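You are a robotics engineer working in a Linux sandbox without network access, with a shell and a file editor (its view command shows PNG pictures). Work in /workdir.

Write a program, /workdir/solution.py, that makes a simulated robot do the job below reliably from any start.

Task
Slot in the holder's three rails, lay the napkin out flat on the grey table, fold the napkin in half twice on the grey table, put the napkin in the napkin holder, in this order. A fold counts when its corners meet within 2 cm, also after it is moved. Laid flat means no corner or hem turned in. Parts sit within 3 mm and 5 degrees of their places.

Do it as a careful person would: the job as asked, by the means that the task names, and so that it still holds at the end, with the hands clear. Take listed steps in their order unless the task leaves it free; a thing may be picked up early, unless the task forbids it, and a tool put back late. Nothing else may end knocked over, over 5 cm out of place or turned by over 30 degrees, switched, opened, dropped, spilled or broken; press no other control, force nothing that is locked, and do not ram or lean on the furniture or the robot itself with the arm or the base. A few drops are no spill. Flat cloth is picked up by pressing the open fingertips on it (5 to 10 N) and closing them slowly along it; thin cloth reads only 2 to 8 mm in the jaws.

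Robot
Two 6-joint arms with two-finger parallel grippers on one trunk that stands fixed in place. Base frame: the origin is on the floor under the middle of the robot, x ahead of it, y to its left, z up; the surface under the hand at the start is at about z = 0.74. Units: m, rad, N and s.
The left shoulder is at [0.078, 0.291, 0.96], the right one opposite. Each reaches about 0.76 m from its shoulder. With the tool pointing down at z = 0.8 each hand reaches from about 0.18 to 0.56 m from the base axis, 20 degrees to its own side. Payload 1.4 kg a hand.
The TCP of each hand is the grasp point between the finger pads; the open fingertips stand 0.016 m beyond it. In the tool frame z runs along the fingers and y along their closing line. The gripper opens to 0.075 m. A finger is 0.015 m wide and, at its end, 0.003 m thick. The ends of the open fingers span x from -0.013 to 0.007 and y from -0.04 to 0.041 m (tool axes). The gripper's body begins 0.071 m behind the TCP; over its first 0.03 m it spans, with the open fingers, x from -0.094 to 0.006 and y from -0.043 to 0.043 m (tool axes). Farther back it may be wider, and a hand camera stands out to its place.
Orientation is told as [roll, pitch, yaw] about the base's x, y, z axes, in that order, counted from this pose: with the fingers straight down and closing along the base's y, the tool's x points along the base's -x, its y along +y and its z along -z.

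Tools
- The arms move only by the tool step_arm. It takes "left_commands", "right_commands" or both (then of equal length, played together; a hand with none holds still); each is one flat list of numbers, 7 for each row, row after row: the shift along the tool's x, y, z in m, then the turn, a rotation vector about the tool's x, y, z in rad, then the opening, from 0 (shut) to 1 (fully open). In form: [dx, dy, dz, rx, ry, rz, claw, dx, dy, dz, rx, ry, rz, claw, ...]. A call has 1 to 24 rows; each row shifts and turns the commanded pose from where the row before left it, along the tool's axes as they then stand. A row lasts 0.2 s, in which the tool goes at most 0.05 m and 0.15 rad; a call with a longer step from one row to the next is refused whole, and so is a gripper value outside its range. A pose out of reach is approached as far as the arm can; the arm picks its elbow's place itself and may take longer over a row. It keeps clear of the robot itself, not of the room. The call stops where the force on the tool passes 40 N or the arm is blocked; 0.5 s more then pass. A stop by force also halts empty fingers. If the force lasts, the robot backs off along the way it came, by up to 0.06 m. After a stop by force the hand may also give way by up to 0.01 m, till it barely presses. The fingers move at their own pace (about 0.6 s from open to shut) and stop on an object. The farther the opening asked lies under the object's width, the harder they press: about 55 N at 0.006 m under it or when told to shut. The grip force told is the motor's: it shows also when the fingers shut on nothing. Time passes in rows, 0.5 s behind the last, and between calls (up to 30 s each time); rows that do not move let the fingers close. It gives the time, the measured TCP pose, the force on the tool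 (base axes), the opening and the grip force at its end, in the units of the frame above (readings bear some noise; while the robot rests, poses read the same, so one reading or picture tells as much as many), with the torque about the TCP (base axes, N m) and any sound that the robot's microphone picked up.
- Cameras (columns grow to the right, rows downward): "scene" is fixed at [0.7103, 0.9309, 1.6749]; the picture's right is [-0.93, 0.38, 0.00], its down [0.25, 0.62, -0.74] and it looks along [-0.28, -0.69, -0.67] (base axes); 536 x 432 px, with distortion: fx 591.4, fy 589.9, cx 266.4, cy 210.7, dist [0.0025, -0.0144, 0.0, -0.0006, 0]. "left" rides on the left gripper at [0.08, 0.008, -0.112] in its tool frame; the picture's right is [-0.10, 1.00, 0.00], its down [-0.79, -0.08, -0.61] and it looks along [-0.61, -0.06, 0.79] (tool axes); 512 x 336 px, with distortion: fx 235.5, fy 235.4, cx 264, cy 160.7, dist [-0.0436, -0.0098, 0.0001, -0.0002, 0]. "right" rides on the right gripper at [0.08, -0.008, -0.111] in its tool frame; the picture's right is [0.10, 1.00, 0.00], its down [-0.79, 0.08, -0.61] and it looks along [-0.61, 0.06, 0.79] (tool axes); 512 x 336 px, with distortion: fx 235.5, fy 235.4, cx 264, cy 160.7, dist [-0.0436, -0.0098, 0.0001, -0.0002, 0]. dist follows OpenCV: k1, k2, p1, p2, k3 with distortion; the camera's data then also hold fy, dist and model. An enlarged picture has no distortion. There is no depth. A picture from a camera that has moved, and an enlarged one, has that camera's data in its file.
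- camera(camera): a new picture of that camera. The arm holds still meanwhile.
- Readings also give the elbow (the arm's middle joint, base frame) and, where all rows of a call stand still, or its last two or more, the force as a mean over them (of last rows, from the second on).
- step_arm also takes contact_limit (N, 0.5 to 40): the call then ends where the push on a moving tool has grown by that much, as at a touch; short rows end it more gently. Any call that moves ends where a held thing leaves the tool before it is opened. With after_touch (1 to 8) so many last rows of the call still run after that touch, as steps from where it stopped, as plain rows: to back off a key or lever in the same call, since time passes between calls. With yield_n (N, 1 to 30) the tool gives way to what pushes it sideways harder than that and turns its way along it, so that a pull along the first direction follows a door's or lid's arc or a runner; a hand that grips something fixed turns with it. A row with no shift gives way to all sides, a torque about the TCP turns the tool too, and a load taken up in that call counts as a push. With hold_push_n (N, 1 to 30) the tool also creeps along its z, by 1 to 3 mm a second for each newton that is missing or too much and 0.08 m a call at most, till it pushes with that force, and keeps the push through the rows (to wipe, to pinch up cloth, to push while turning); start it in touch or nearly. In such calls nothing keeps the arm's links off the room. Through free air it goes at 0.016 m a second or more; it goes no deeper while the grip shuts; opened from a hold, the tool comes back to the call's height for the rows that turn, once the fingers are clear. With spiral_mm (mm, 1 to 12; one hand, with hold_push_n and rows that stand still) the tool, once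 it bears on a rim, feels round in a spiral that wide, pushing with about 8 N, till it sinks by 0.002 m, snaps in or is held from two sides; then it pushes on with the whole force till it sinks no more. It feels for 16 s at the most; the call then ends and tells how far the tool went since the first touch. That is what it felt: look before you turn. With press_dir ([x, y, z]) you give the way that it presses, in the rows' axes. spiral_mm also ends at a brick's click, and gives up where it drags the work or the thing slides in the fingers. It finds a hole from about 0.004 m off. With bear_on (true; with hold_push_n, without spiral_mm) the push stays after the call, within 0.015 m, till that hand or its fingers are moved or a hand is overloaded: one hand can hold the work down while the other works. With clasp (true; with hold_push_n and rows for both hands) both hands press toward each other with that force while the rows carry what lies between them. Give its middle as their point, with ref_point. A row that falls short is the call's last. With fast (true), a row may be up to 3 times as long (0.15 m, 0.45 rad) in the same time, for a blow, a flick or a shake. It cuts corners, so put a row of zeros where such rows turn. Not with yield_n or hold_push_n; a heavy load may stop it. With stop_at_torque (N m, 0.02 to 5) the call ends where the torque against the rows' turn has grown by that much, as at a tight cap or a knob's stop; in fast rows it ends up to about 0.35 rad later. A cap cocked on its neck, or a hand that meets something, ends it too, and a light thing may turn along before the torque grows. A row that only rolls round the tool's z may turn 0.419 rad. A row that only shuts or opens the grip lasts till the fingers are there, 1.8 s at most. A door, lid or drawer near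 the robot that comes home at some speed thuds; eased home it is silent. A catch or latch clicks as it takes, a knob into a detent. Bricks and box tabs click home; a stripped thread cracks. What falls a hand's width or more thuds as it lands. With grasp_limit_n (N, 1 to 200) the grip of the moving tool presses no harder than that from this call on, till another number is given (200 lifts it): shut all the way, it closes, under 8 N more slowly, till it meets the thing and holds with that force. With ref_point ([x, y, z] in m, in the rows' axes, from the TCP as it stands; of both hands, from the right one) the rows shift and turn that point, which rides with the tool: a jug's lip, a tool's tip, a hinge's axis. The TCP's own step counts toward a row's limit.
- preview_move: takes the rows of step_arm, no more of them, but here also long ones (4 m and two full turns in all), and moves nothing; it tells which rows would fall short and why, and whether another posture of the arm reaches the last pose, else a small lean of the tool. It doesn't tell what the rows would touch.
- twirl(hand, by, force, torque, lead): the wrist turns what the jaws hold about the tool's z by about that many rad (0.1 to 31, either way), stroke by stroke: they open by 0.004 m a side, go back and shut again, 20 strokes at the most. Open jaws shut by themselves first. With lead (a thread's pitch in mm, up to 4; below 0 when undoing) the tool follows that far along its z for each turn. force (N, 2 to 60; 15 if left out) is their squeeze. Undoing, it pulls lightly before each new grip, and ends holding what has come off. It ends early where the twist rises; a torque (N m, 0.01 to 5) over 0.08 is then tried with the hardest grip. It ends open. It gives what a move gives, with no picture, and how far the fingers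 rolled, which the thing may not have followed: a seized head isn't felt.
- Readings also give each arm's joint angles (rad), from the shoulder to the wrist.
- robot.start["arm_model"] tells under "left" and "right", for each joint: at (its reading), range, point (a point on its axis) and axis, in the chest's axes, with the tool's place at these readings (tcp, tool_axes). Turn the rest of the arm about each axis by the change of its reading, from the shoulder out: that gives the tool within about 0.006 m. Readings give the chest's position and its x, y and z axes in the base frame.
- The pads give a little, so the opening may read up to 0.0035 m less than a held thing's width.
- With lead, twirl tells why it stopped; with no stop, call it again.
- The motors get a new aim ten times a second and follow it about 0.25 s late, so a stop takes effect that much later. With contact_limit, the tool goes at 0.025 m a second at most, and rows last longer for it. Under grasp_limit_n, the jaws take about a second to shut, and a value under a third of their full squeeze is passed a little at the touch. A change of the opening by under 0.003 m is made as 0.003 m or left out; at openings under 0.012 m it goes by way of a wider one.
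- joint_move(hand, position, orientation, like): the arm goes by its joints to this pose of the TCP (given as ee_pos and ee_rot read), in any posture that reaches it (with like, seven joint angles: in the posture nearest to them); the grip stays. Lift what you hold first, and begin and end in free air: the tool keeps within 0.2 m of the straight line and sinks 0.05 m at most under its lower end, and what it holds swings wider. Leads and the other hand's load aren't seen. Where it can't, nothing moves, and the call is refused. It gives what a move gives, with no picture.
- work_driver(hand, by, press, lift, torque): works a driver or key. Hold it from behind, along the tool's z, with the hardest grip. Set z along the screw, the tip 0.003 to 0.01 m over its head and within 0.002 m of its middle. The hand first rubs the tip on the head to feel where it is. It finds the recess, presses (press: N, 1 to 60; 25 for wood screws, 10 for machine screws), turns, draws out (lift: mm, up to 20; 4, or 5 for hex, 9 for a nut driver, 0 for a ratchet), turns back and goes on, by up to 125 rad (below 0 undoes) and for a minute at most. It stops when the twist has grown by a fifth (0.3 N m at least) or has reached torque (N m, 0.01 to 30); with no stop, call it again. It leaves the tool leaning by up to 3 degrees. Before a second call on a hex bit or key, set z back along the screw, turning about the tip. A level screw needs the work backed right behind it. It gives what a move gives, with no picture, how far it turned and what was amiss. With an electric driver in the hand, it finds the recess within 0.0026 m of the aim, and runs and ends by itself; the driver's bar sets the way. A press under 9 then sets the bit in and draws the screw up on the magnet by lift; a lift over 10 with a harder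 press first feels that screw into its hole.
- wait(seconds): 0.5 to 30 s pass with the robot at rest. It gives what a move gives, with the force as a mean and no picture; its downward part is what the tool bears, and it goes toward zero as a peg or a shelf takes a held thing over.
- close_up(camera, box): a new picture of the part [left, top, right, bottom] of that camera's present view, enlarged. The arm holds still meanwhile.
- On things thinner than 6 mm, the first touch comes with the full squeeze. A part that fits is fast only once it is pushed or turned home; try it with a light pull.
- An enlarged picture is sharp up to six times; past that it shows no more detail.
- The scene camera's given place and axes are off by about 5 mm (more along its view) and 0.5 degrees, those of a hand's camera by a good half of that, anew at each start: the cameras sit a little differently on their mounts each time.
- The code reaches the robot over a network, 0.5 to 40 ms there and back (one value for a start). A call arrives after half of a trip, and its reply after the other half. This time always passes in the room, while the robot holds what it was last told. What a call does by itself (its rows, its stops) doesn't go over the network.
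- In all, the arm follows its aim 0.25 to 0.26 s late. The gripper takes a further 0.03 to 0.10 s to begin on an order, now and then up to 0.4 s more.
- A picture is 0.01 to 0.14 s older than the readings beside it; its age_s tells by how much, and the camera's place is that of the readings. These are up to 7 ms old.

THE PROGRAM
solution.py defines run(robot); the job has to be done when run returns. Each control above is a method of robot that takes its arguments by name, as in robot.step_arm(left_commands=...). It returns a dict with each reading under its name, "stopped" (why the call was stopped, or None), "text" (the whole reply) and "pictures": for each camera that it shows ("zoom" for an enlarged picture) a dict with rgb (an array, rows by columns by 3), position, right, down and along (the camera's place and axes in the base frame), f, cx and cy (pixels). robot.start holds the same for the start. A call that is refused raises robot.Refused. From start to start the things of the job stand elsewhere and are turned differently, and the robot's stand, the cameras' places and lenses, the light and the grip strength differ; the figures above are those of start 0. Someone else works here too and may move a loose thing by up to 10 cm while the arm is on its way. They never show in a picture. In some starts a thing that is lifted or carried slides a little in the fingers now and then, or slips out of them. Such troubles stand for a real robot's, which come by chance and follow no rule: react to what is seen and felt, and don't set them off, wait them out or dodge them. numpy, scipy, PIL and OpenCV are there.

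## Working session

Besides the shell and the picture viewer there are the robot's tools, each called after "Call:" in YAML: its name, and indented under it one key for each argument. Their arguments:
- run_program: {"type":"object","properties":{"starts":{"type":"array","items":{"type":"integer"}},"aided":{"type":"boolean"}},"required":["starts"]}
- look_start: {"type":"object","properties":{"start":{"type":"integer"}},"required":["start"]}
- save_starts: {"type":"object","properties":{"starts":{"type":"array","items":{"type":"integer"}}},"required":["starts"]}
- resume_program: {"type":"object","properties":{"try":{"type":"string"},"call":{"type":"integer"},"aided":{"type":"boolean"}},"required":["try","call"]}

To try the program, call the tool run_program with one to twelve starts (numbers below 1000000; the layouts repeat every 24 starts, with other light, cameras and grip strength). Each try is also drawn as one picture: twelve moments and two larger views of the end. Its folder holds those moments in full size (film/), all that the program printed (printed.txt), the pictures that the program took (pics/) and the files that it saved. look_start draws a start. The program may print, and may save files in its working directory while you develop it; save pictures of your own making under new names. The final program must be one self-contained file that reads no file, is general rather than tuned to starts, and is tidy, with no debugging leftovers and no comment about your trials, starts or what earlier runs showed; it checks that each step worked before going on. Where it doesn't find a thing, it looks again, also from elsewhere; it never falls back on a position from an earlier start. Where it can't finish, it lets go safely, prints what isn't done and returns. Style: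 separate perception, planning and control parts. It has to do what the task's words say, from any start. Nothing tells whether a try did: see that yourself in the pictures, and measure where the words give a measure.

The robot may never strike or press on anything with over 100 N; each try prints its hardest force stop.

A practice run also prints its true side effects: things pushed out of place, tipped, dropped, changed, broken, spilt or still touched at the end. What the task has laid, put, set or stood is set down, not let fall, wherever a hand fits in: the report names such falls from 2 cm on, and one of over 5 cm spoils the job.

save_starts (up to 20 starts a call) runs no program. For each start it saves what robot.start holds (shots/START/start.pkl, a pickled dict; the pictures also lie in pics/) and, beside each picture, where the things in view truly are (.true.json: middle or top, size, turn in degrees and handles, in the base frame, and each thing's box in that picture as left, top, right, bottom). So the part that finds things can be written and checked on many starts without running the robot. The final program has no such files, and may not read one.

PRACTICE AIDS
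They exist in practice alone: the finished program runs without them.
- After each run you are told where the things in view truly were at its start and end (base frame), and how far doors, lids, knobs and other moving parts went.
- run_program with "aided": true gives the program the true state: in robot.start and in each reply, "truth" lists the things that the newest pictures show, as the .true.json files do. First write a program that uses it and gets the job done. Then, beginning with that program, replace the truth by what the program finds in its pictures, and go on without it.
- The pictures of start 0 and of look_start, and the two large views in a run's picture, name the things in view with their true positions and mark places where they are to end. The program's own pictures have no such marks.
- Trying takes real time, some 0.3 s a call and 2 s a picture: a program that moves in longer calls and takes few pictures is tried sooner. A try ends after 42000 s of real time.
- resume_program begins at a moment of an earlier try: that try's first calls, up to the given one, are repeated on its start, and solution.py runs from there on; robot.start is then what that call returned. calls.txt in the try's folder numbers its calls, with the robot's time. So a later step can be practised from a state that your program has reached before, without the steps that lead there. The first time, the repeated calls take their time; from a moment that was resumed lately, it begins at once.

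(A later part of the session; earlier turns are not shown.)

```bash
cd /workdir && cat parts/p40* parts/p42* parts/p44*
```

```text
# =============================================================================
# Planning: what the arms can reach
# =============================================================================

class Chain:
    """One arm's kinematics, from the robot's arm model. Works on the six joints that move."""

    MOVING = [0, 1, 3, 4, 5, 6]
    MARGIN = np.array([0.05, 0.06, 0.05, 0.05, 0.05, 0.08])
    LEAST_BEND = 0.25
    HAND = np.array([[-0.044, 0, -0.125, 0.036], [0.085, 0, -0.122, 0.018], [0.03, 0, -0.122, 0.018],
                     [-0.003, 0, -0.005, 0.022], [-0.012, 0, -0.045, 0.032]]
                    + [[x, y, -0.085, 0.024] for x in (-0.074, -0.016) for y in (-0.026, 0.026)])

    def __init__(self, model, chest):
        self.zero = np.array(model["at"])[self.MOVING]
        self.points = chest @ np.array(model["point"])[self.MOVING]
        self.axes = np.array([unit(a) for a in np.array(model["axis"])[self.MOVING]]) @ chest.R.T
        self.tool = chest @ Pose(model["tcp"], Rotation.from_matrix(np.array(model["tool_axes"]).T).as_matrix())
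        self.low, self.high = (np.array(model["range"])[self.MOVING].T + [self.MARGIN, -self.MARGIN])
        upper, fore = unit(self.points[2] - self.points[1]), unit(self.points[3] - self.points[2])
        self.low[2] = self.zero[2] - np.arccos(upper @ fore) + self.LEAST_BEND
        self.base = self.points[0]

    def frames(self, q):
        """The tool's pose, and each joint's axis and a point on it."""
        R, p, axes, points = np.eye(3), np.zeros(3), [], []
        for axis, point, angle in zip(self.axes, self.points, q - self.zero):
            axes.append(R @ axis)
            points.append(R @ point + p)
            R = R @ rot(axis * angle)
            p = points[-1] - R @ point
        return Pose(p, R) @ self.tool, np.array(axes), np.array(points)

    def forward(self, q):
        return self.frames(q)[0]

    def jacobian(self, q, point=(0.0, 0.0, 0.0)):
        """The tool's pose, and how the joints shift this point of it and turn it."""
        tool, axes, points = self.frames(q)
        return tool, np.vstack([np.cross(axes, tool @ point - points).T, axes.T])

    def body(self, q):
        """Balls that cover the arm, from the shoulder to the fingers and the camera: rows of x, y, z and radius."""
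        tool, axes, joints = self.frames(q)
        links = np.vstack([np.linspace(joints[1], joints[2], 6), np.linspace(joints[2], joints[3], 7)[1:],
                           joints[4] + 0.015 * axes[4], joints[5]])
        return np.vstack([np.c_[links, np.full(len(links), 0.038)], np.c_[tool @ self.HAND[:, :3], self.HAND[:, 3]]])

    def off_box(self, q, frame, half):
        """How far the hand keeps from a box, given by the pose of its middle and its half sizes."""
        balls = self.body(q)[9:]
        return float((np.linalg.norm(np.maximum(np.abs(frame.inverse() @ balls[:, :3]) - half, 0), axis=1) - balls[:, 3]).min())

    def off_stand(self, q):
        """How far the hand keeps from the robot's own stand: its shelf and its mast."""
        return min(self.off_box(q, Pose([0.0, 0.0, STAND_Z]), (STAND_FRONT, 1.0, STAND_HALF)),
                   self.off_box(q, Pose(), (0.035, 0.035, 2.0)))

    def offset_by(self, offsets):
        """This chain for joints that truly stand so much beyond their readings."""
        other = copy.copy(self)
        other.zero = self.zero - offsets
        return other

    def solve(self, pose, q=None):
        """The joint angles for a pose, and whether they reach it. If not, the fingertips' place comes before the axes."""
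        watch()  #DEV
        tip = pose @ FINGERTIP
        if q is None:
            side, out = self.axes[0, 2], heading(pose @ [-0.044, 0, -0.166] - self.base)
            roll = wrap(heading(pose.R[:, 1]) - np.pi / 2 - out)
            q = np.array([side * out, 0.5, 1.6, 0.8, np.pi / 2, -side * roll])
        q = np.clip(q, self.low, self.high)
        aim = pose.R
        for count in range(34):
            tool, slopes = self.jacobian(q, FINGERTIP)
            aim = tool.R if count == 28 else aim
            error = np.r_[tip - tool @ FINGERTIP, rotvec(aim @ tool.R.T)]
            if norm(error) < 1e-4:
                break
            weights = np.r_[[1.0] * 3, [0.1 if count < 4 else 0.03] * 3]
            slopes, pull, free = slopes * weights[:, None], error * weights, np.ones(6, bool)
            for _ in range(3):
                step = np.linalg.solve((slopes * free).T @ (slopes * free) + 5e-5 * np.eye(6), (slopes * free).T @ pull)
                stuck = (q <= self.low) & (step < 0) | (q >= self.high) & (step > 0)
                if not stuck.any():
                    break
                free &= ~stuck
            room = np.where(step > 0, self.high - q, q - self.low) + 1e-4
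            step *= min(1.0, (np.minimum(room + (room < 2e-4), 0.4) / np.maximum(np.abs(step), 1e-9)).min())
            q = np.clip(q + step * (0.5 if 10 < count < 28 else 1.0), self.low, self.high)
        return q, norm(error[:3]) < 1e-3 and norm(rotvec(pose.R @ tool.R.T)) < 4e-3

    def nearest(self, pose):
        """The reachable pose that is nearest to this one."""
        return self.forward(self.solve(pose)[0])

    def reaches(self, pose):
        return self.solve(pose)[1]


def tip_pose(tip, axes):
    """The tool's pose that has its fingertips at this point."""
    return Pose(np.asarray(tip, float) - axes @ FINGERTIP, axes)


def outward(arm, point):
    return direction(heading(np.asarray(point) - arm.chain.base))


def carry_pose(tip, yaw, lean=0.0):
    """The fingers leaning by so much about their closing line, away from the camera's side."""
    return tip_pose(tip, tool_axes(yaw, lean * direction(yaw)))


def arms_apart(joints):
    """The gap between two arms at these joint angles."""
    one, two = (arm.chain.body(q) for arm, q in joints.items())
    return float((np.linalg.norm(one[:, None, :3] - two[None, :, :3], axis=-1) - one[:, None, 3] - two[None, :, 3]).min())


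def clearance(poses):
    return arms_apart({arm: arm.chain.solve(pose)[0] for arm, pose in poses.items()})


def route_clearance(joints, stages):
    """The least gap between the arms, or one and the stand, on swings through stages of joint angles."""
    gaps = []
    for stage in stages:
        for part in np.linspace(0.1, 1, 10):
            now = {arm: q + part * (stage.get(arm, q) - q) for arm, q in joints.items()}
            gaps += [arms_apart(now)] + [arm.chain.off_stand(now[arm]) + 0.013 for arm in stage]
        joints = {**joints, **stage}
    return min(gaps)


def off_holder(arm, q, holder):
    return arm.chain.off_box(q, holder, (BASE_HALF, BASE_HALF, PEARL_Z + PEARL_RADIUS))


def can_pinch(arm, pose, holder):
    """Whether the arm reaches this low pose with something to spare, clear of the stand and the holder."""
    wrist = pose @ [-0.044, 0.0, -0.185] - arm.chain.base
    if norm(wrist[:2]) > 0.545 or abs(wrap(tool_yaw(pose) - heading(wrist))) > 2.0:
        return False
    q, reached = arm.chain.solve(pose.shifted(0.008 * outward(arm, pose.p)))
    return reached and arm.chain.off_stand(q) > 0.022 and off_holder(arm, q, holder) > -0.008


def pinch_pose(arm, point, yaw, swerve, holder, lean=0.0):
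    """A reachable pose with both fingertips level at this point, turned from yaw by swerve at most, and its cost.

    It leans by lean or more, if it can."""
    turns = np.arange(-int(swerve / 0.13), int(swerve / 0.13) + 1) * 0.13
    for cost, turn, lean in sorted((abs(turn) + 0.8 * abs(part - lean), turn, part) for turn in turns
                                   for part in np.arange(-6, 7) * 0.1):
        pose = carry_pose(point, yaw + turn, lean)
        if can_pinch(arm, pose, holder):
            return pose, cost
    return None, np.inf


def view_pose(arm, target, yaw, height, slant=0.31):
    """A reachable pose from which the arm's camera, about so high, sees the target clear of the fingers."""
    sight = unit([-0.3, 0.0, 0.95])
    for back in np.arange(0.0, 0.4, 0.03):
        for lift in (height, height - 0.03, height - 0.06):
            eye = target + lift * (UP - slant * direction(yaw)) - back * outward(arm, target)
            eye[0] = max(eye[0], NEAREST_X)
            axes = tool_axes(yaw)
            turn = np.cross(axes @ sight, unit(target - eye))
            axes = rot(unit(turn) * np.arcsin(norm(turn))) @ axes
            pose = Pose(eye - axes @ arm.mount.p, axes)
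            q, reached = arm.chain.solve(pose)
            if reached and pose.p[0] > NEAREST_X and pose.p[2] > TABLE_Z + 0.1 and arm.chain.off_stand(q) > 0.02:
                return pose
    return None


def rest_pose(arm):
    return carry_pose([0.29, 0.42 * arm.side, 0.94], 0.0)


def tool_yaw(pose):
    """The yaw that tool_axes takes for this pose, lean aside."""
    lean = np.cross(-UP, pose.R[:, 2])
    upright = rot(-unit(lean) * np.arccos(np.clip(-pose.R[2, 2], -1, 1))) @ pose.R
    return heading(-upright[:, 0])


# =============================================================================
# Planning: where to take the napkin
# =============================================================================

class Grip:
    """A pinch of cloth next to a tip of its outline. It raises a pleat along the hem that runs toward `toward`.

    tab is how much more cloth is to stand out beyond the fingers."""

    def __init__(self, arm, corner, toward):
        self.arm, self.corner, self.toward = arm, corner, toward
        self.opening, self.tab = 0.05, 0.0
        self.pose, self.cost = None, np.inf

    @property
    def point(self):
        return self.pose @ FINGERTIP

    @property
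    def at_corner(self):
        return self.corner.flaw < 2.6

    @property
    def hem(self):
        return max(self.corner.hems, key=lambda hem: hem @ self.toward) if self.at_corner else self.toward

    def plan(self, cloth, holder, lean=0.0):
        """Finds how the hand can stand at the tip, and where. Tells whether it can."""
        self.pose, self.cost = pinch_pose(self.arm, self.corner.point + 0.03 * self.corner.inward, heading(self.hem), 1.6, holder, lean)
        return self.pose is not None and self.place(cloth, holder)

    def place(self, cloth, holder, margin=0.006):
        """Shifts the pinch to the place nearest to the tip that has both fingers on the cloth. Tells whether there is one."""
        tip, closing = self.corner.point, self.pose.R[:, 1]
        pads = np.array([side * (self.opening / 2 + self.tab) * closing + s * unit(np.cross(closing, UP))
                         for side in (-1, 1) for s in (-0.006, 0.006)])
        shifts = Chart((-0.07, -0.07), (0.07, 0.07), 0.002).points(0.0).reshape(-1, 3)
        depth = ndimage.distance_transform_edt(cloth) * TABLE_CHART.cell
        index = TABLE_CHART.index((tip + shifts)[:, None] + pads)
        fits = ndimage.map_coordinates(depth, np.moveaxis(index, -1, 0), order=1).min(axis=1) > margin
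        fits &= np.abs(holder.inverse() @ ((tip + shifts)[:, None] + pads))[..., :2].max(axis=-1).min(axis=1) > BASE_HALF + 0.012
        if not fits.any():
            return False
        point = at_height(tip + shifts[fits][np.linalg.norm(shifts[fits], axis=1).argmin()], TABLE_Z)
        pose = tip_pose(point, self.pose.R)
        if not self.arm.chain.reaches(pose):
            pose = pinch_pose(self.arm, point, tool_yaw(pose), 0.27, holder)[0]
        self.pose = self.pose if pose is None else pose
        return pose is not None


def backed_off(pose, back=0.09):
    return pose.shifted(-back * pose.R[:, 2])


def grip_choices(napkin):
    """The corner-like tips, and the outermost points all round."""
    choices = [corner for corner in napkin.corners if corner.flaw < 3.5]
    for angle in np.arange(0, 2 * np.pi, np.pi / 8):
        tip = napkin.points[(napkin.points @ direction(angle)).argmax()]
        if all(norm(tip - other.point) > 0.03 for other in choices):
            inward = unit(napkin.points[np.linalg.norm(napkin.points - tip, axis=1) < 0.04].mean(axis=0) - tip)
            choices.append(Corner(tip, inward, (rot(0.7 * UP) @ inward, rot(-0.7 * UP) @ inward), 4.5))
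    return choices


def pair_cost(one, two, shun):
    """Small for two tips that may well be the corners of one hem, with one on the left."""
    line, span = unit(two.point - one.point), norm(two.point - one.point)
    cost = 6 * max(0.0, NAPKIN_SIDE - span) + 60 * max(0.0, span - NAPKIN_SIDE - 0.03) + 0.6 * (1 + line[1])
    for corner, toward in ((one, line), (two, -line)):
        cost += np.clip(corner.flaw, 1.4, 4.5) + sum(weight for tip, weight in shun if norm(corner.point - tip) < 0.04)
        cost += 4 * (1 - max(hem @ toward for hem in corner.hems))
    return cost - 1.5 * min(np.cross(line, one.inward)[2] * np.cross(line, two.inward)[2], 0.4)


def choose_grips(napkin, left, right, holder, shun=()):
    """A grip for each hand, as likely as can be on two corners of one hem. None if there is no pair.

    shun lists tips, each with what it costs to take it."""
    choices = grip_choices(napkin)
    pairs = [(pair_cost(one, two, shun), one, two) for one in choices for two in choices
             if norm(two.point - one.point) > 0.15 and unit(two.point - one.point)[1] < -0.1]
    best, beyond = (np.inf, None), set()
    for cost, one, two in sorted(pairs, key=lambda pair: pair[0])[:40]:
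        if cost > best[0]:
            break
        grips = [Grip(left, one, unit(two.point - one.point)), Grip(right, two, unit(one.point - two.point))]
        for lean in (0.0, 0.3, 0.6):
            for grip in grips:
                if (grip.arm, grip.corner) in beyond or not grip.plan(napkin.mask, holder, lean):
                    beyond.add((grip.arm, grip.corner))
            if any((grip.arm, grip.corner) in beyond for grip in grips):
                break
            if min(clearance({grip.arm: backed_off(grip.pose, back) for grip in grips}) for back in (0.0, 0.09)) > 0.03:
                best = min(best, (cost + sum(max(0.0, grip.cost - 0.4) for grip in grips), grips), key=lambda pair: pair[0])
                break
    return best[1]


def hold_near_hem(grips):
    """Whether the grips take both corners of one hem squarely, with the napkin behind that hem."""
    return len(grips) == 2 and all(
        grip.corner.flaw < 2.2 and abs(wrap(tool_yaw(grip.pose) - heading(grip.hem))) < 0.4
        and np.cross(grip.arm.side * grip.hem, grip.corner.inward)[2] > 0 for grip in grips)


def choose_tow(napkin, arms, holder, shun=()):
    """A grip for one hand, on the likeliest corner that it reaches, in a list that is empty if there is none."""
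    def cost(corner):
        return corner.flaw + sum(weight for tip, weight in shun if norm(corner.point - tip) < 0.04)

    for corner in sorted(grip_choices(napkin), key=cost):
        for arm in sorted(arms, key=lambda arm: norm((corner.point - arm.chain.base)[:2])):
            grip = Grip(arm, corner, outward(arm, corner.point))
            if grip.plan(napkin.mask, holder):
                return [grip]
    return []


def plan_line(points, holder):
    """Poses for both hands, the left one first, that pinch up one ridge between their points. None if there are none.

    On a long ridge both cameras stand outside. On a short one the hands stand one behind the other and lean apart."""
    (left, one), (right, two) = points.items()
    yaws = {left: heading(two - one), right: heading(one - two) if norm(two - one) > 0.2 else heading(two - one)}
    choices = []
    for arm, point in points.items():
        poses = [(abs(lean), carry_pose(point, yaws[arm], lean)) for lean in np.arange(-5, 8) * 0.1]
        choices.append([(cost, pose, arm.chain.solve(pose)[0]) for cost, pose in poses if can_pinch(arm, pose, holder)])
    pairs = sorted(((a, b) for a in choices[0] for b in choices[1]), key=lambda pair: pair[0][0] ** 2 + 2 * pair[1][0] ** 2)
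    return next(({left: a[1], right: b[1]} for a, b in pairs if arms_apart({left: a[2], right: b[2]}) > 0.03), None)
```

```bash
cd /workdir && cat parts/p60* parts/p70*
```

```text
# =============================================================================
# Control: the arms
# =============================================================================

class Halt(Exception):
    """A step that cannot be finished."""


class Arm:
    """One arm's readings and commands.

    goal is where the tool is meant to be. The pose that the robot is told, aim, leads it by
    what the joints' friction takes, and by what a wanted push on the work takes."""

    BEHIND = np.array([-10, -27, -13, -16, -15, -18]) * 1e-3
    AHEAD = np.array([10, 20, 15, 13, 15, 18]) * 1e-3
    PLAY = np.array([3.2, 1.1, 0.0, 1.6, 2.5, 3.7]) * 1e-3
    STIFFNESS = np.array([80.0, 80.0, 80.0, 10.0, 10.0, 10.0])

    def __init__(self, name, start):
        self.name, self.side = name, 1 if name == "left" else -1
        chest = Pose(start["chest position"], np.array(start["chest axes"]).T)
        self.told = self.chain = Chain(start["arm_model"][name], chest)
        tool = Pose(start[name + "_ee_pos"], Rotation.from_euler("xyz", start[name + "_ee_rot"]).as_matrix() @ FINGERS_DOWN)
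        self.told_mount = self.mount = tool.inverse() @ View(start["pictures"][name]).pose
        self.opening, self.lead = JAW_TRAVEL, np.zeros(6)
        self.read(start)
        self.restart()

    def read(self, reply):
        self.motors = np.array(reply[self.name + "_joint angles"])[Chain.MOVING]
        self.width = reply[self.name + "_gripper_width"]
        self.squeeze = reply[self.name + "_gripper_force"]

    def read_camera(self, camera):
        """Takes the joint angles from the pose that is told with a picture."""
        tool, slopes = self.told.jacobian(self.motors)
        error = tool.error_to(camera @ self.told_mount.inverse())
        self.motors = self.motors + np.linalg.lstsq(slopes, error, rcond=1e-3)[0]

    def calibrate(self, offsets, mount):
        self.chain = self.told.offset_by(offsets)
        self.mount = self.told_mount.turned(mount[3:]).shifted(mount[:3])
        self.goal = self.chain.forward(self.goal_q)

    @property
    def q(self):
        return self.motors - self.PLAY * np.clip(self.lead / self.AHEAD, -1, 1)

    @property
    def pose(self):
        return self.chain.forward(self.q)

    def restart(self):
        """Takes the command to lie where the arm is."""
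        self.aim_q, self.lead, self.push = self.motors, np.zeros(6), np.zeros(3)
        self.stay()

    def stay(self):
        """Makes the place that the arm has got to its goal."""
        self.goal_q, self.goal = self.q, self.pose

    def advance(self, q, push):
        """Moves the goal on to these joint angles, and gives the aim that brings the arm there."""
        self.lead = np.clip(self.lead + 5 * (q - self.goal_q), self.BEHIND, self.AHEAD)
        (self.goal, slopes), self.goal_q, self.push = self.chain.jacobian(q), q, push
        return q + self.lead + slopes[:3].T @ push / self.STIFFNESS

    def stand_free(self):
        """Takes in that the arm stands in free air: the robot's command lies no farther off than friction allows."""
        self.aim_q = self.q + np.clip(self.aim_q - self.q, 1.6 * self.BEHIND, 1.6 * self.AHEAD)

    def trim(self):
        """The aim that takes out what is left of the error in free air."""
        error = self.goal_q - self.q
        lag = np.clip(self.aim_q - self.q, 1.6 * self.BEHIND, 1.6 * self.AHEAD)
        lead = np.where(error > 0, np.maximum(lag, 0.8 * self.AHEAD), np.minimum(lag, 0.8 * self.BEHIND))
        self.lead = np.where(np.abs(error) > 0.0015, lead, lag - error)
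        return self.goal_q + self.lead

    @property
    def tip(self):
        return self.pose @ FINGERTIP

    @property
    def miss(self):
        return self.goal @ FINGERTIP - self.tip


class Way:
    """A waypoint: the tool's pose, the jaws' opening and the force to push with. None keeps the pose or opening."""

    def __init__(self, pose=None, opening=None, push=(0.0, 0.0, 0.0), swing=False):
        self.pose, self.opening, self.push, self.swing = pose, opening, np.array(push, float), swing


class Rig:
    """The robot's arms and cameras."""

    def __init__(self, robot):
        self.robot = robot
        self.arms = {name: Arm(name, robot.start) for name in HANDS}
        self.left, self.right = self.arms["left"], self.arms["right"]
        self.grey = {name: View(picture).grey for name, picture in robot.start["pictures"].items()}
        self.reply = robot.start

    def other(self, arm):
        return self.left if arm is self.right else self.right

    def read(self, reply):
        self.reply = reply
        for arm in self.arms.values():
            arm.read(reply)

    def look(self, camera, box=None):
        if box is None:
            reply = self.robot.camera(camera=camera)
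        else:
            reply = self.robot.close_up(camera=camera, box=[int(v) for v in box])
        picture = reply["pictures"][camera if box is None else "zoom"]
        view = View(picture, self.grey[camera])
        if camera in self.arms:
            arm = self.arms[camera]
            arm.read_camera(view.pose)
            view.pose = arm.pose @ arm.mount
            view.mark_fingers(arm.pose, arm.width)
        for arm in self.arms.values():
            if arm.name != camera:
                view.mark_balls(arm.chain.body(arm.q))
        record(self, camera, picture, reply, view)  #DEV
        return view

    def move(self, *legs, speed=0.035, settle=0.0, free=True, **options):
        """Runs legs, each a dict from arm to Way, the arms in step. speed is in metres a row.

        With settle, it corrects the end till it is that near. A move in free air that falls short
        is tried once more. Tells whether it ran to its end."""
        tracks = {arm: [] for arm in self.arms.values() if any(arm in leg for leg in legs)}
        for number, leg in enumerate(legs):
            count = max(self.rows_for(arm, way, speed) for arm, way in leg.items())
            parts = np.arange(1, count + 1) / count
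            if number == len(legs) - 1 and count > 1:
                parts = np.r_[parts[:-1], 1 - 0.3 / count, 1.0]
            for arm, track in tracks.items():
                track += self.track(arm, leg.get(arm, Way(push=arm.push)), parts)
        ends = {arm: Way(arm.goal, arm.opening) for arm in tracks}
        done = self.play(tracks, **options)
        if free and not done and not self.reply["stopped"]:
            done = self.move(ends, speed=speed, free=False)
        if done and settle:
            self.settle(list(tracks), settle)
        return done

    def go(self, arm, pose=None, opening=None, push=(0.0, 0.0, 0.0), swing=False, **options):
        return self.move({arm: Way(pose, opening, push, swing)}, **options)

    def shake(self, arms, shifts):
        """Jerks the arms through these shifts from where they are, one a row."""
        tracks = {}
        for arm in arms:
            home = arm.goal
            tracks[arm] = [row for shift in shifts for row in self.track(arm, Way(home.shifted(shift)), [1.0])]
        return self.play(tracks, fast=True)

    def settle(self, arms, within, tries=3):
        for _ in range(tries):
            off = [arm for arm in arms if norm(arm.miss) > within or arm.goal.gap(arm.pose)[1] > 8 * within]
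            if not off:
                return
            self.play({arm: [(arm.trim(), arm.opening)] for arm in off})

    @staticmethod
    def rows_for(arm, way, speed):
        q = arm.goal_q if way.pose is None else arm.chain.solve(way.pose, None if way.swing else arm.goal_q)[0]
        shift, turn = arm.goal.gap(arm.chain.forward(q))
        turn = max(turn, np.abs(q - arm.goal_q).max() * (1.0 if way.swing else 0.5))
        jaws = 0.0 if way.opening is None else abs(way.opening - arm.opening)
        return int(np.ceil(max(shift / speed, turn / min(0.13, 6 * speed), norm(way.push - arm.push) / 4,
                               jaws / speed if speed < 0.01 else 0.0, 0.5)))

    @staticmethod
    def track(arm, way, parts):
        """The aims and openings of one leg: straight, or by the joints if it is a swing."""
        begin, begin_q, push, opening = arm.goal, arm.goal_q, arm.push, arm.opening
        end = begin if way.pose is None else way.pose
        end_q = arm.chain.solve(end)[0] if way.swing else None
        arm.opening = opening if way.opening is None else float(np.clip(way.opening, 0, JAW_TRAVEL))
        rows = []
        for part in parts:
            if way.swing:
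                q = begin_q + part * (end_q - begin_q)
            else:
                q = arm.chain.solve(begin.toward(end, part), arm.goal_q)[0]
                if part == 1 and norm(arm.chain.forward(q) @ FINGERTIP - end @ FINGERTIP) > .004: log('UNREACHED', arm.name, end.p, arm.chain.forward(q).gap(end))  #DEV
            rows.append((arm.advance(q, push + part * (way.push - push)), opening + part * (arm.opening - opening)))
        return rows

    def play(self, tracks, **options):
        """Sends tracks of (aim, opening) as rows that keep to the robot's limits."""
        rows = {arm: [] for arm in tracks}
        last = {arm: arm.aim_q for arm in tracks}
        for aims in zip(*tracks.values()):
            gaps = [arm.told.forward(last[arm]).gap(arm.told.forward(q)) for arm, (q, _) in zip(tracks, aims)]
            count = int(np.ceil(max(max(shift / 0.047, turn / 0.143, 0.5) for shift, turn in gaps) / (3 if options.get("fast") else 1)))
            for arm, (q, opening) in zip(tracks, aims):
                for before, after in zip(np.linspace(last[arm], q, count + 1), np.linspace(last[arm], q, count + 1)[1:]):
                    step = arm.told.forward(before).inverse() @ arm.told.forward(after)
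                    rows[arm].append((after, [*step.p, *rotvec(step.R), opening / JAW_TRAVEL]))
                last[arm] = q
        for first in range(0, len(next(iter(rows.values()))), 24):
            chunks = {arm: rows[arm][first:first + 24] for arm in rows}
            self.read(self.robot.step_arm(**{arm.name + "_commands": [float(v) for _, row in chunk for v in row]
                                             for arm, chunk in chunks.items()}, **options))
            for arm, chunk in chunks.items():
                arm.aim_q = chunk[-1][0]
            trace(self, chunks)  #DEV
            if self.reply["stopped"]:
                for arm in chunks:
                    arm.restart()
                return False
            short = [arm for arm in chunks if arm.name + " hand out of reach" in self.reply["text"]]
            if short:
                for arm in chunks:
                    self.resync(arm)
                return False
        return True

    def resync(self, arm):
        """Sets the robot's command to where the arm is, after rows that fell short."""
        arm.restart()
        try:
            self.read(self.robot.joint_move(hand=arm.name, position=self.reply[arm.name + "_ee_pos"],
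                                            orientation=self.reply[arm.name + "_ee_rot"],
                                            like=self.reply[arm.name + "_joint angles"]))
            log('  RESYNC', arm.name, ((arm.aim_q - arm.motors) * 1000).round(), self.reply['time_s'], self.reply['text'][:200] if self.reply['stopped'] else '')  #DEV
        except self.robot.Refused:
            log('  RESYNC refused')  #DEV
            arm.stay()


# =============================================================================
# The job: looking round
# =============================================================================

class Bench:
    """The robot at the table: gets about, looks, and keeps track of the holder."""

    TRAVEL_Z = TABLE_Z + 0.11

    def __init__(self, robot):
        self.rig = Rig(robot)
        self.arms = list(self.rig.arms.values())
        self.calibration = None
        self.slotted = []

    @property
    def holder(self):
        return self.calibration.holder

    @property
    def keep_out(self):
        """The part of the table's plan beyond the holder, where other pink things stand."""
        return TABLE_CHART.points(TABLE_Z)[..., 1] > self.holder.p[1] + BASE_HALF

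    def travel(self, goals, opening=None, settle=0.0):
        """Takes the arms to these poses, rising clear of the table first and keeping clear of each other."""
        rise = {arm: Way(arm.goal.shifted((self.TRAVEL_Z - arm.tip[2]) * UP)) for arm in goals
                if arm.tip[2] < self.TRAVEL_Z - 0.03}
        joints = {arm: arm.chain.solve(rise[arm].pose, arm.goal_q)[0] if arm in rise else arm.goal_q for arm in self.arms}
        singly = [{arm: pose} for arm, pose in goals.items()]
        aside = {arm: rest_pose(arm) for arm in self.arms if arm in goals or arm.tip[2] > self.TRAVEL_Z - 0.03 and arm.opening > 0}
        routes = [[goals], singly, singly[::-1]] + [[{arm: pose}, goals] for arm, pose in aside.items()] + [[aside, goals]]
        best = (-np.inf, None)
        for route in routes:
            gap = route_clearance(joints, [{arm: arm.chain.solve(pose)[0] for arm, pose in stage.items()} for stage in route])
            best = (gap, route) if gap > best[0] + 0.003 else best
            if gap > 0.025:
                break
        if best[0] < .025 or best[1] is not routes[0]: log(f'  ROUTE gap {best[0]:.3f}', [[a.name for a in s] for s in best[1]])  #DEV
        swings = [{arm: Way(pose, opening if arm in goals else None, swing=True) for arm, pose in stage.items()} for stage in best[1]]
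        self.rig.move(*([rise] if rise else []), *swings, speed=0.04)
        for arm in goals:
            arm.stand_free()
        if settle:
            self.rig.settle(list(goals), settle)

    def rest(self, arms):
        away = {arm: rest_pose(arm) for arm in arms if norm(rest_pose(arm).p - arm.pose.p) > 0.03}
        if away:
            self.travel(away)

    def sight_holder(self, arm, view, anew=False):
        """Measures the holder in a hand's picture; anew, it may have been moved. Gives its pose in that picture, or None."""
        guess, score = spot_holder(view, self.holder)
        if score < 0.1:
            return None
        seen, agree, spread = fit_holder(view, guess, np.r_[[0.02] * 3, [0.08] * 3],
                                         rails=[guess @ place for place in self.slotted], pearls=PEARLS if anew else ())
        log(f'  holder {arm.name} score {score:.2f} agree {agree}', len(DEBUG.get('pearls', ())))  #DEV
        if agree < (50 if anew else 90):
            return None
        if anew:
            self.calibration.forget_holder(seen)
        self.calibration.add_holder(arm, view, seen, spread)
        return seen

    def look_at_holder(self, arm, yaw=0.0):
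        """Finds the holder again. Gives a picture of the whole of it, and its pose in that picture."""
        for turn in yaw + np.array([0.0, 0.0, 0.3, -0.3, 0.6]):
            pose = view_pose(arm, self.holder.p - 0.04 * direction(turn), turn, 0.36, 0.55)
            if pose is not None:
                self.travel({arm: pose}, JAW_TRAVEL)
                view, before = self.rig.look(arm.name), self.holder
                seen = self.sight_holder(arm, view, anew=True)
                if seen is not None and norm(self.holder.p - before.p) < 0.025:
                    return view, seen
        raise Halt("the holder was lost from sight")

    def find_holder(self):
        """Finds the holder, and learns from pictures of it where the hands truly are."""
        DEV['tag'] = 'cal'  #DEV
        self.rest(self.arms)
        holder, score = max((spot_holder(self.rig.look(camera)) for camera in ("scene",) + HANDS), key=lambda s: s[1])
        if score < 0.15:
            raise Halt("the holder was not found")
        self.calibration = Calibration(self.arms, holder)
        for arm in (self.rig.right, self.rig.left):
            views = []
            for turn, height in ((0.0, 0.36), (1.3, 0.34), (0.7, 0.25), (-0.7, 0.25), (-1.4, 0.34)):
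                pose = view_pose(arm, self.holder.p, heading(outward(arm, self.holder.p)) + turn * arm.side, height)
                if pose is not None:
                    self.travel({arm: pose})
                    views.append(self.rig.look(arm.name))
                    self.sight_holder(arm, views[-1])
            self.calibration.add_fingertips(arm, views)
            if arm is self.rig.right:
                self.rest([arm])
        log('CAL', (self.calibration.state * 1000).round(0))  #DEV

    def survey(self, near):
        """Looks at the napkin from both sides, and again where part of it was not seen."""
        rig, sights, napkin = self.rig, [], None
        goals = {arm: view_pose(arm, near + [0.0, 0.1 * arm.side, 0.0], -arm.side * np.pi / 2, 0.36, 0.5)
                 for arm in self.arms}
        for _ in range(5):
            goals = {arm: pose for arm, pose in goals.items() if pose is not None}
            if not goals:
                break
            self.travel(goals, JAW_TRAVEL)
            sights += [Sight(rig.look(arm.name)) for arm in goals]
            napkin = Napkin(sights, self.keep_out)
            if not napkin.found or len(napkin.unseen) < 40:
                break
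            gap = napkin.unseen[np.linalg.norm(napkin.unseen - napkin.unseen.mean(axis=0), axis=1).argmin()]
            arm = rig.left if gap[1] > 0.05 else rig.right
            self.rest([rig.other(arm)])
            goals = {arm: view_pose(arm, gap, heading(outward(arm, gap)), 0.35)}
        return napkin
```

```bash
cd /workdir && cat parts/p72* parts/p74* parts/p78*; cat exp.py
```

```text
# =============================================================================
# The job: handling cloth
# =============================================================================

def tilted(pose, angle):
    """The pose with one finger lowered and the other raised."""
    return pose.turned(angle * unit(np.cross(pose.R[:, 1], UP)), pose @ FINGERTIP)


class ClothHands:
    """Pinches, lifts and lays the napkin."""

    PRESS = 8.0
    HOLDS = 0.0006

    def __init__(self, bench):
        self.bench, self.rig = bench, bench.rig

    def holding(self):
        return [arm for arm in self.bench.arms if arm.opening == 0 and arm.width > self.HOLDS]

    def touch_down(self, poses):
        """Lowers the fingertips from just over the table onto it. Gives the poses at the height where they stand."""
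        for depth in (0.006, 0.014):
            down = {arm: Way(pose.shifted(-depth * UP)) for arm, pose in poses.items()
                    if depth < 0.01 or arm.miss[2] > -0.003}
            if down and not self.rig.move(down, speed=0.006, free=False):
                break
        for arm in poses:
            arm.stay()
        return {arm: tip_pose(arm.tip, pose.R) for arm, pose in poses.items()}

    def pinch(self, poses, opening, on_table=(), within=np.inf, sweep=(0.0, 0.0, 0.0)):
        """Presses the open fingertips on the cloth, rocks them till both bear, and shuts them while the hands shift by sweep.

        Gives the arms that hold none."""
        rig = self.rig
        if not rig.move({arm: Way(pose.shifted(0.015 * UP), opening) for arm, pose in poses.items()}, speed=0.025, settle=0.002):
            self.withdraw(poses)
            return list(poses)
        standing = self.touch_down(poses)
        slips = {arm: at_height(standing[arm].p - pose.p, 0.0) for arm, pose in poses.items()}
        log('  slips', {a.name: (s @ poses[a].R[:, 1] * 1000).round(1) for a, s in slips.items()})  #DEV
        if any(abs(slips[arm] @ pose.R[:, 1]) > within for arm, pose in poses.items()):
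            rig.move({arm: Way(arm.goal.shifted(0.012 * UP)) for arm in poses}, speed=0.012)
            rig.move({arm: Way(pose.shifted(0.015 * UP - slips[arm])) for arm, pose in poses.items()}, speed=0.025, settle=0.002)
            standing = self.touch_down({arm: pose.shifted(-slips[arm]) for arm, pose in poses.items()})
            log('  slips', {a.name: ((standing[a].p - p.p) @ p.R[:, 1] * 1000).round(1) for a, p in poses.items()})  #DEV
        rig.move(*[{arm: Way(tilted(pose, 0.01 * part), push=-self.PRESS * UP) for arm, pose in standing.items()}
                   for part in (1.0, 1.1, -1.0, -1.1, 0.0, 0.1)], speed=0.05, free=False)
        for arm in poses:
            log('  pressed', arm.name, ((arm.tip - poses[arm] @ FINGERTIP) * 1000).round(1), 'tilt %.1f' % np.degrees(arm.pose.R[2, 1]))  #DEV
            if arm in on_table:
                self.bench.calibration.add_touch(arm, TABLE_Z + 0.001)
            arm.stay()
            arm.lead[:3] = 0.0
        peep(rig, 'low', poses)  #DEV
        ends = {arm: arm.goal.shifted(sweep) for arm in poses}
        for press in self.PRESS * np.array([0.9, 0.4, 0.1, -0.1]):
            done = rig.move({arm: Way(end, 0.0, -press * UP) for arm, end in ends.items()},
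                            *[{arm: Way(push=-(press - less) * UP) for arm in poses} for less in (0.4, 0.8)],
                            speed=0.009, free=False)
            if done and all(arm.squeeze > 30 or arm.width < self.HOLDS for arm in poses):
                break
        rig.move({arm: Way(arm.goal.shifted(0.012 * UP)) for arm in poses}, speed=0.012)
        peep(rig, 'shut', poses)  #DEV
        log('  widths', {a.name: a.width for a in poses}, opening)  #DEV
        return [arm for arm in poses if arm not in self.holding()]

    def withdraw(self, arms):
        for arm in arms:
            arm.stay()
        self.rig.move({arm: Way(arm.goal.shifted(0.015 * UP)) for arm in arms},
                      {arm: Way(backed_off(arm.goal.shifted(0.04 * UP), 0.04)) for arm in arms}, speed=0.025)

    def let_go(self, arms, opening=0.04):
        self.rig.move({arm: Way(arm.goal.shifted(0.001 * UP), opening) for arm in arms},
                      *[{arm: Way(arm.goal.shifted(rise * UP)) for arm in arms} for rise in (0.002, 0.004)], speed=0.025)
        self.withdraw(arms)

    def draw_out(self, poses, ways, opening):
        """Sets the fingertips down at these leaning poses and opens them, while each leading finger draws the cloth along its way."""
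        standing, legs = self.touch_down(poses), []
        peep(self.rig, 'laid', poses)  #DEV
        for part in np.linspace(0.0, 1.0, 7):
            width = min(2 * part, 1.0) * opening
            legs.append({arm: Way(pose.shifted(part * ways[arm] - width / 2 * pose.R[:, 1] * np.sign(pose.R[:, 1] @ ways[arm])),
                                  width if part else None, -4.0 * UP) for arm, pose in standing.items()})
        self.rig.move(*legs, speed=0.012, free=False)
        peep(self.rig, 'smoothed', poses)  #DEV
        self.withdraw(poses)

    @staticmethod
    def abreast(yaws, middle, across, span, tilt=0.0):
        """The leg that holds the hands so far apart about a middle; across points to the left hand.

        tilt leans the fingers away from the robot."""
        lean = np.clip(4 * (0.28 - span), 0.0, 0.6)
        return {arm: Way(tip_pose(middle + arm.side * span / 2 * across, rot(-tilt * across) @ carry_pose(middle, yaw, lean).R))
                for arm, yaw in yaws.items()}

    def stretch(self, yaws, middle, across, span, most):
        """Draws the hands apart till the cloth between them is taut. Gives that span."""
        left, right = self.rig.left, self.rig.right
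        reached = (left.tip - right.tip) @ across
        while span < most and len(self.holding()) == 2:
            span, before = span + 0.015, reached
            self.rig.move(self.abreast(yaws, middle, across, span), speed=0.015, free=False)
            reached = (left.tip - right.tip) @ across
            log(f'  stretch {span:.3f} reached {reached:.3f}', left.width, right.width)  #DEV
            if reached < span - 0.014 or reached < min(span - 0.006, before + 0.008):
                return reached - 0.004
        return span


class Spreader:
    """Lays the napkin out flat: takes two corners, lets it hang from them and draws it down on the table."""

    HANG, NEAR = 0.33, 0.27
    ACROSS = direction(np.pi / 2)

    def __init__(self, bench):
        self.bench, self.rig, self.hands = bench, bench.rig, ClothHands(bench)

    def place(self, x, height, width=NAPKIN_SIDE):
        """The middle of a hem that lies across the table, beside the holder."""
        return np.array([x, self.bench.holder.p[1] - BASE_HALF - 0.035 - max(width, NAPKIN_SIDE) / 2, TABLE_Z + height])

    def aim(self, grips):
        """Hovers over the grips and finds their tips again from close by. Tells whether the cloth is still there."""
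        self.bench.travel({grip.arm: backed_off(grip.pose) for grip in grips}, JAW_TRAVEL)
        DEV['tag'] = 'hover'  #DEV
        for grip in grips:
            sight = Sight(self.rig.look(grip.arm.name))
            region = np.linalg.norm(TABLE_CHART.points(TABLE_Z) - grip.point, axis=-1) < 0.06
            near = [corner for corner in sight.corners(region)
                    if norm(corner.point - grip.corner.point) < 0.04 and corner.inward @ grip.corner.inward > 0.6]
            corner = min(near, key=lambda c: c.flaw + 50 * norm(c.point - grip.corner.point), default=None)
            if corner is not None and corner.flaw < 3.5:
                log('  re-aim', grip.arm.name, ((corner.point - grip.corner.point) * 1000).round(), f'{grip.corner.flaw:.1f} -> {corner.flaw:.1f}')  #DEV
                corner.flaw = min(corner.flaw, grip.corner.flaw)
                grip.corner = corner
            if not grip.place(sight.cloth | ~sight.known & region, self.bench.holder):
                return False
        return True

    def take(self, grips):
        """Pinches the cloth at the grips. Gives those that hold it."""
        empty = grips
        for tilt in (0.0, 0.02, -0.02):
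            if not empty or not self.aim(empty):
                break
            arms = self.hands.pinch({grip.arm: tilted(grip.pose, tilt) for grip in empty}, empty[0].opening,
                                    [grip.arm for grip in empty if grip.corner.flaw < 1.8])
            empty = [grip for grip in empty if grip.arm in arms]
        return [grip for grip in grips if grip not in empty]

    def tow(self, arm):
        """Lets the napkin hang from one hand and lays it down across the table. Gives where that hand lets go."""
        first, last = self.place(0.42, self.HANG) + 0.1 * self.ACROSS, self.place(0.42, 0.015) - 0.2 * self.ACROSS
        if arm is self.rig.left:
            first[1], last[1] = max(last[1], -0.22), first[1] + 0.03
        yaw = np.clip(tool_yaw(arm.goal), *np.sort([-1.6 * arm.side, 0.6 * arm.side]))
        self.rig.go(arm, arm.goal.shifted(max(0.0, TABLE_Z + 0.1 - arm.tip[2]) * UP))
        self.bench.rest([self.rig.other(arm)])
        self.bench.travel({arm: carry_pose(first, yaw)})
        self.rig.go(arm, carry_pose(last, yaw), speed=0.03)
        self.hands.let_go([arm])
        return [last]

    def hang(self, grips, top):
        """Lifts both grips till the hem hangs across at top, and draws it taut. Gives the hands' yaws and span."""
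        rig, hands = self.rig, self.hands
        begin = {grip.arm: tool_yaw(grip.pose) for grip in grips}
        yaws = {grip.arm: begin[grip.arm] + wrap(-grip.arm.side * np.pi / 2 - heading(grip.hem)) for grip in grips}
        line, middle = rig.left.tip - rig.right.tip, at_height((rig.left.tip + rig.right.tip) / 2, TABLE_Z + 0.12)
        span = min(norm(line) - 0.005, 0.33)
        rig.move({arm: Way(arm.goal.shifted(0.08 * UP)) for arm in yaws},
                 *[hands.abreast({arm: begin[arm] + part * (yaws[arm] - begin[arm]) for arm in yaws}, middle + part * (top - middle),
                                 direction(heading(line) + part * wrap(np.pi / 2 - heading(line))), span + part * max(0.0, 0.18 - span))
                   for part in (0.25, 0.5, 0.75, 1.0)], speed=0.03)
        most = 0.283 if hold_near_hem(grips) else 0.4
        span = hands.stretch(yaws, top, self.ACROSS, max(span, 0.18), most)
        peep(rig, 'hang', []); napkin_truth(f'hang span {span:.3f} yaws {np.round(list(yaws.values()), 2)}')  #DEV
        return yaws, span

    def draw_down(self, yaws, span, stations):
        """Takes both hands through stations of x, height and tilt. Tells whether they still hold the napkin."""
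        if len(self.hands.holding()) == 2:
            self.rig.move(*[self.hands.abreast(yaws, self.place(x, height, span + 0.025), self.ACROSS, span, tilt)
                            for x, height, tilt in stations], speed=0.025, free=False)
        return len(self.hands.holding()) == 2

    def lay_away(self, grips):
        """Lays the napkin with its free hem near the robot. Gives where the hands let go, or None if one lost it."""
        yaws, span = self.hang(grips, self.place(self.NEAR, self.HANG))
        if not self.draw_down(yaws, span, np.linspace([self.NEAR, self.HANG, 0.0], [self.NEAR + 0.3, 0.015, 0.3], 6)[1:]):
            return None
        ends = [arm.tip for arm in yaws]
        self.hands.let_go(list(yaws))
        return ends

    def lay_toward(self, grips):
        """Lays the napkin with the held hem near the robot, and draws the pleat out. Gives [], or None if a hand lost it."""
        far, low, length = self.NEAR + 0.36, self.NEAR + 0.105, 0.11
        yaws, span = self.hang(grips, self.place(far, 0.3))
        if not self.draw_down(yaws, span, [*np.linspace([far, 0.27, 0.5], [low, 0.035, 0.25], 6), (low + 0.022, 0.012, 0.25)]):
            return None
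        self.hands.draw_out({arm: tip_pose(at_height(arm.goal @ FINGERTIP, TABLE_Z + 0.002), arm.goal.R) for arm in yaws},
                            {arm: np.array([-length, 0.005 * arm.side, 0.0]) for arm in yaws}, 0.05)
        return []

    def try_once(self, napkin, shun, may_finish):
        """Takes the napkin up and lays it down again. Gives the tips to shun next, and whether it was meant to lie flat now."""
        rig, holder = self.rig, self.bench.holder
        grips = choose_grips(napkin, rig.left, rig.right, holder, shun) or choose_tow(napkin, self.bench.arms, holder, shun)
        if not grips:
            raise Halt("the napkin lies out of reach")
        finish = may_finish and hold_near_hem(grips)
        log('GRIPS', [(g.corner.point[:2].round(3).tolist(), round(g.corner.flaw, 1), round(float(g.cost), 2)) for g in grips], 'finish' if finish else 'away')  #DEV
        DEV['peep'] = finish  #DEV
        for grip in grips:
            grip.tab = 0.014 * finish
        held = self.take(grips)
        ends = (self.lay_toward if finish else self.lay_away)(held) if len(held) == 2 else None
        if ends is not None:
            return [(end, 1.5) for end in ends], finish
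        if self.hands.holding():
            log('TOW')  #DEV
            return [(end, 0.0) for end in self.tow(self.hands.holding()[0])], False
        log('TAKE failed')  #DEV
        return shun + [(grip.corner.point, 2.0) for grip in grips], False


class Folder:
    """Folds the napkin in half: pinches up its middle line, lifts that, and lays both halves down behind it."""

    TILT = 0.6
    HALF = NAPKIN_SIDE / 2 - 0.001

    def __init__(self, bench):
        self.bench, self.rig, self.hands = bench, bench.rig, ClothHands(bench)

    def find_middle(self, arm, sheet, pose):
        """Where the middle line lies for this arm: it looks at the corners on its side, with the hand standing as in pose.

        The sheet's x runs across the middle line. Gives None if it sees neither corner."""
        side, found = np.sign((sheet.frame.inverse() @ pose.p)[1]), []
        for end in (-1, 1):
            hovers = (pose.shifted(end * run * sheet.frame.R[:, 0] + 0.06 * UP) for run in (0.15, 0.12, 0.09))
            hover = next((hover for hover in hovers if can_pinch(arm, hover, self.bench.holder)), None)
            if hover is not None:
                self.bench.travel({arm: hover}, JAW_TRAVEL)
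                points = sheet.outline_in(Sight(self.rig.look(arm.name)))
                points = points[np.linalg.norm(points - sheet.at(end, side), axis=1) < 0.1]
                if len(points) > 70:
                    found.append(sheet.fitted(points, 1e-4).at(end, side) - end * self.HALF * sheet.frame.R[:, 0])
                log('  corner', arm.name, end, len(points), ((found[-1] - sheet.at(0, side)) @ sheet.frame.R * 1000).round(1) if found else '')  #DEV
        return np.mean(found, axis=0) if found else None

    def lay(self, arms, crease, bite, over=0.0):
        """Lifts the pinched line till the hems hang clear by over, and draws it down to the pose crease, whose x points at the hems.

        bite is how far the cloth reaches up between the fingers."""
        rig, free = self.rig, self.HALF - bite
        across = heading(arms[0].tip - arms[1].tip) + np.pi / 2 if len(arms) == 2 else heading(arms[0].pose.R[:, 1])
        line = flat_pose(np.mean([arm.tip for arm in arms], axis=0), crease.yaw + wrap(across - crease.yaw, np.pi))
        holds = {arm: line.inverse() @ arm.pose for arm in arms}

        def station(back, height, tilt):
            return crease @ Pose([bite + back, 0.0, height], rot([0.0, -tilt * self.TILT, 0.0]))

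        def legs(frames):
            return [{arm: Way(frame @ hold) for arm, hold in holds.items()} for frame in frames]

        high, top = line.shifted((free + over + 0.013) * UP), station(free + 0.025, free + 0.023, 0.6)
        rig.move(*legs([high] + [high.toward(top.shifted(over * UP), part) for part in (0.25, 0.5, 0.75, 1.0)] + [top]), speed=0.02)
        peep(rig, 'lifted', []); napkin_truth('lifted')  #DEV
        rig.move(*legs([station(0.56 * free, 0.62 * free, 0.7), station(0.012, 0.025, 1.0), station(-0.003, 0.012, 1.0)]), speed=0.015, settle=0.003)
        peep(rig, 'laid', []); napkin_truth('laid'); peep(rig, 'laid', arms)  #DEV
        rig.move({arm: Way(opening=0.018) for arm in arms},
                 *legs([station(-0.007, 0.012, 1.0), station(-bite - 0.01, 0.022, 1.0), station(-bite - 0.02, 0.08, 0.6)]), speed=0.012)

    def fold(self, sheet, crease, insets, opening):
        """Folds the sheet across its x, so that the crease lies at this pose."""
        rig, holder = self.rig, self.bench.holder
        ends = sorted((sheet.at(0, side) for side in (-1, 1)), key=lambda end: end[0] - end[1])
        insets = dict(zip((rig.left, rig.right), (inset * unit(sheet.frame.p - end) for inset, end in zip(insets, ends))))
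        poses = plan_line({arm: end + inset for end, (arm, inset) in zip(ends, insets.items())}, holder)
        if poses is None:
            return log('FOLD no plan')
        DEV['tag'] = 'corner'  #DEV
        middles = {}
        for arm, pose in poses.items():
            self.bench.rest([rig.other(arm)])
            middles[arm] = self.find_middle(arm, sheet, pose) + insets[arm] if DEV.get('middle', 1) else pose @ FINGERTIP
        poses = {arm: tip_pose(middles[arm], pose.R) for arm, pose in poses.items()}
        log('FOLD', {a.name: (p @ FINGERTIP).round(3).tolist() + [round(tool_yaw(p), 2), round(float(np.arccos(-p.R[2, 2])), 2)] for a, p in poses.items()})  #DEV
        self.bench.travel({arm: backed_off(pose) for arm, pose in poses.items()}, opening)
        empty = self.hands.pinch(poses, opening, within=0.0025)
        napkin_truth('pinched')  #DEV
        self.lay(list(poses), crease, opening / 2)

    def take_crease(self, arm, crease, bite):
        """Pins the folded napkin with one finger, bite inside the crease, and sweeps the crease up to it with the other."""
        opening, inward = bite + 0.016, crease.R[:, 0]
        pose = pinch_pose(arm, crease.p + (bite - opening / 2) * inward, wrap(crease.yaw + np.pi / 2 + 0.8, np.pi) - 0.8, 0.0, self.bench.holder)[0]
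        self.bench.travel({arm: backed_off(pose)}, opening)
        return not self.hands.pinch({arm: pose}, opening, within=0.003, sweep=opening / 2 * inward)
def run(robot):
    b,extra=restore(Bench,robot,'/workdir/runs/037_start24/ck_fold2.pkl'); DEV['limit']=1200; rig=b.rig; f=Folder(b); DEV['peep']=True
    try:
        DEV['tag']='survey2'; n=b.survey(np.array([.36,-.19,TABLE_Z])); napkin_truth('folded')
        sheet,faults=measure_sheet(n,(.0825,.0825)); log('SHEET',sheet.frame.p,sheet.frame.yaw,sheet.half,np.nanmax(faults))
        b.rest([rig.right])
        log('TOOK',f.take_crease(rig.left,flat_pose(sheet.at(0,1),sheet.frame.yaw-np.pi/2),.048)); rig.look('scene'); napkin_truth('taken'); checkpoint(b,'taken')
        f.lay([rig.left],b.holder@Pose([-.085,0,BASE_TOP]),.04,.055)
        b.rest([rig.left]); rig.look('scene'); b.look_at_holder(rig.left); napkin_truth('end')
    except KeyboardInterrupt: log('watchdog')
```

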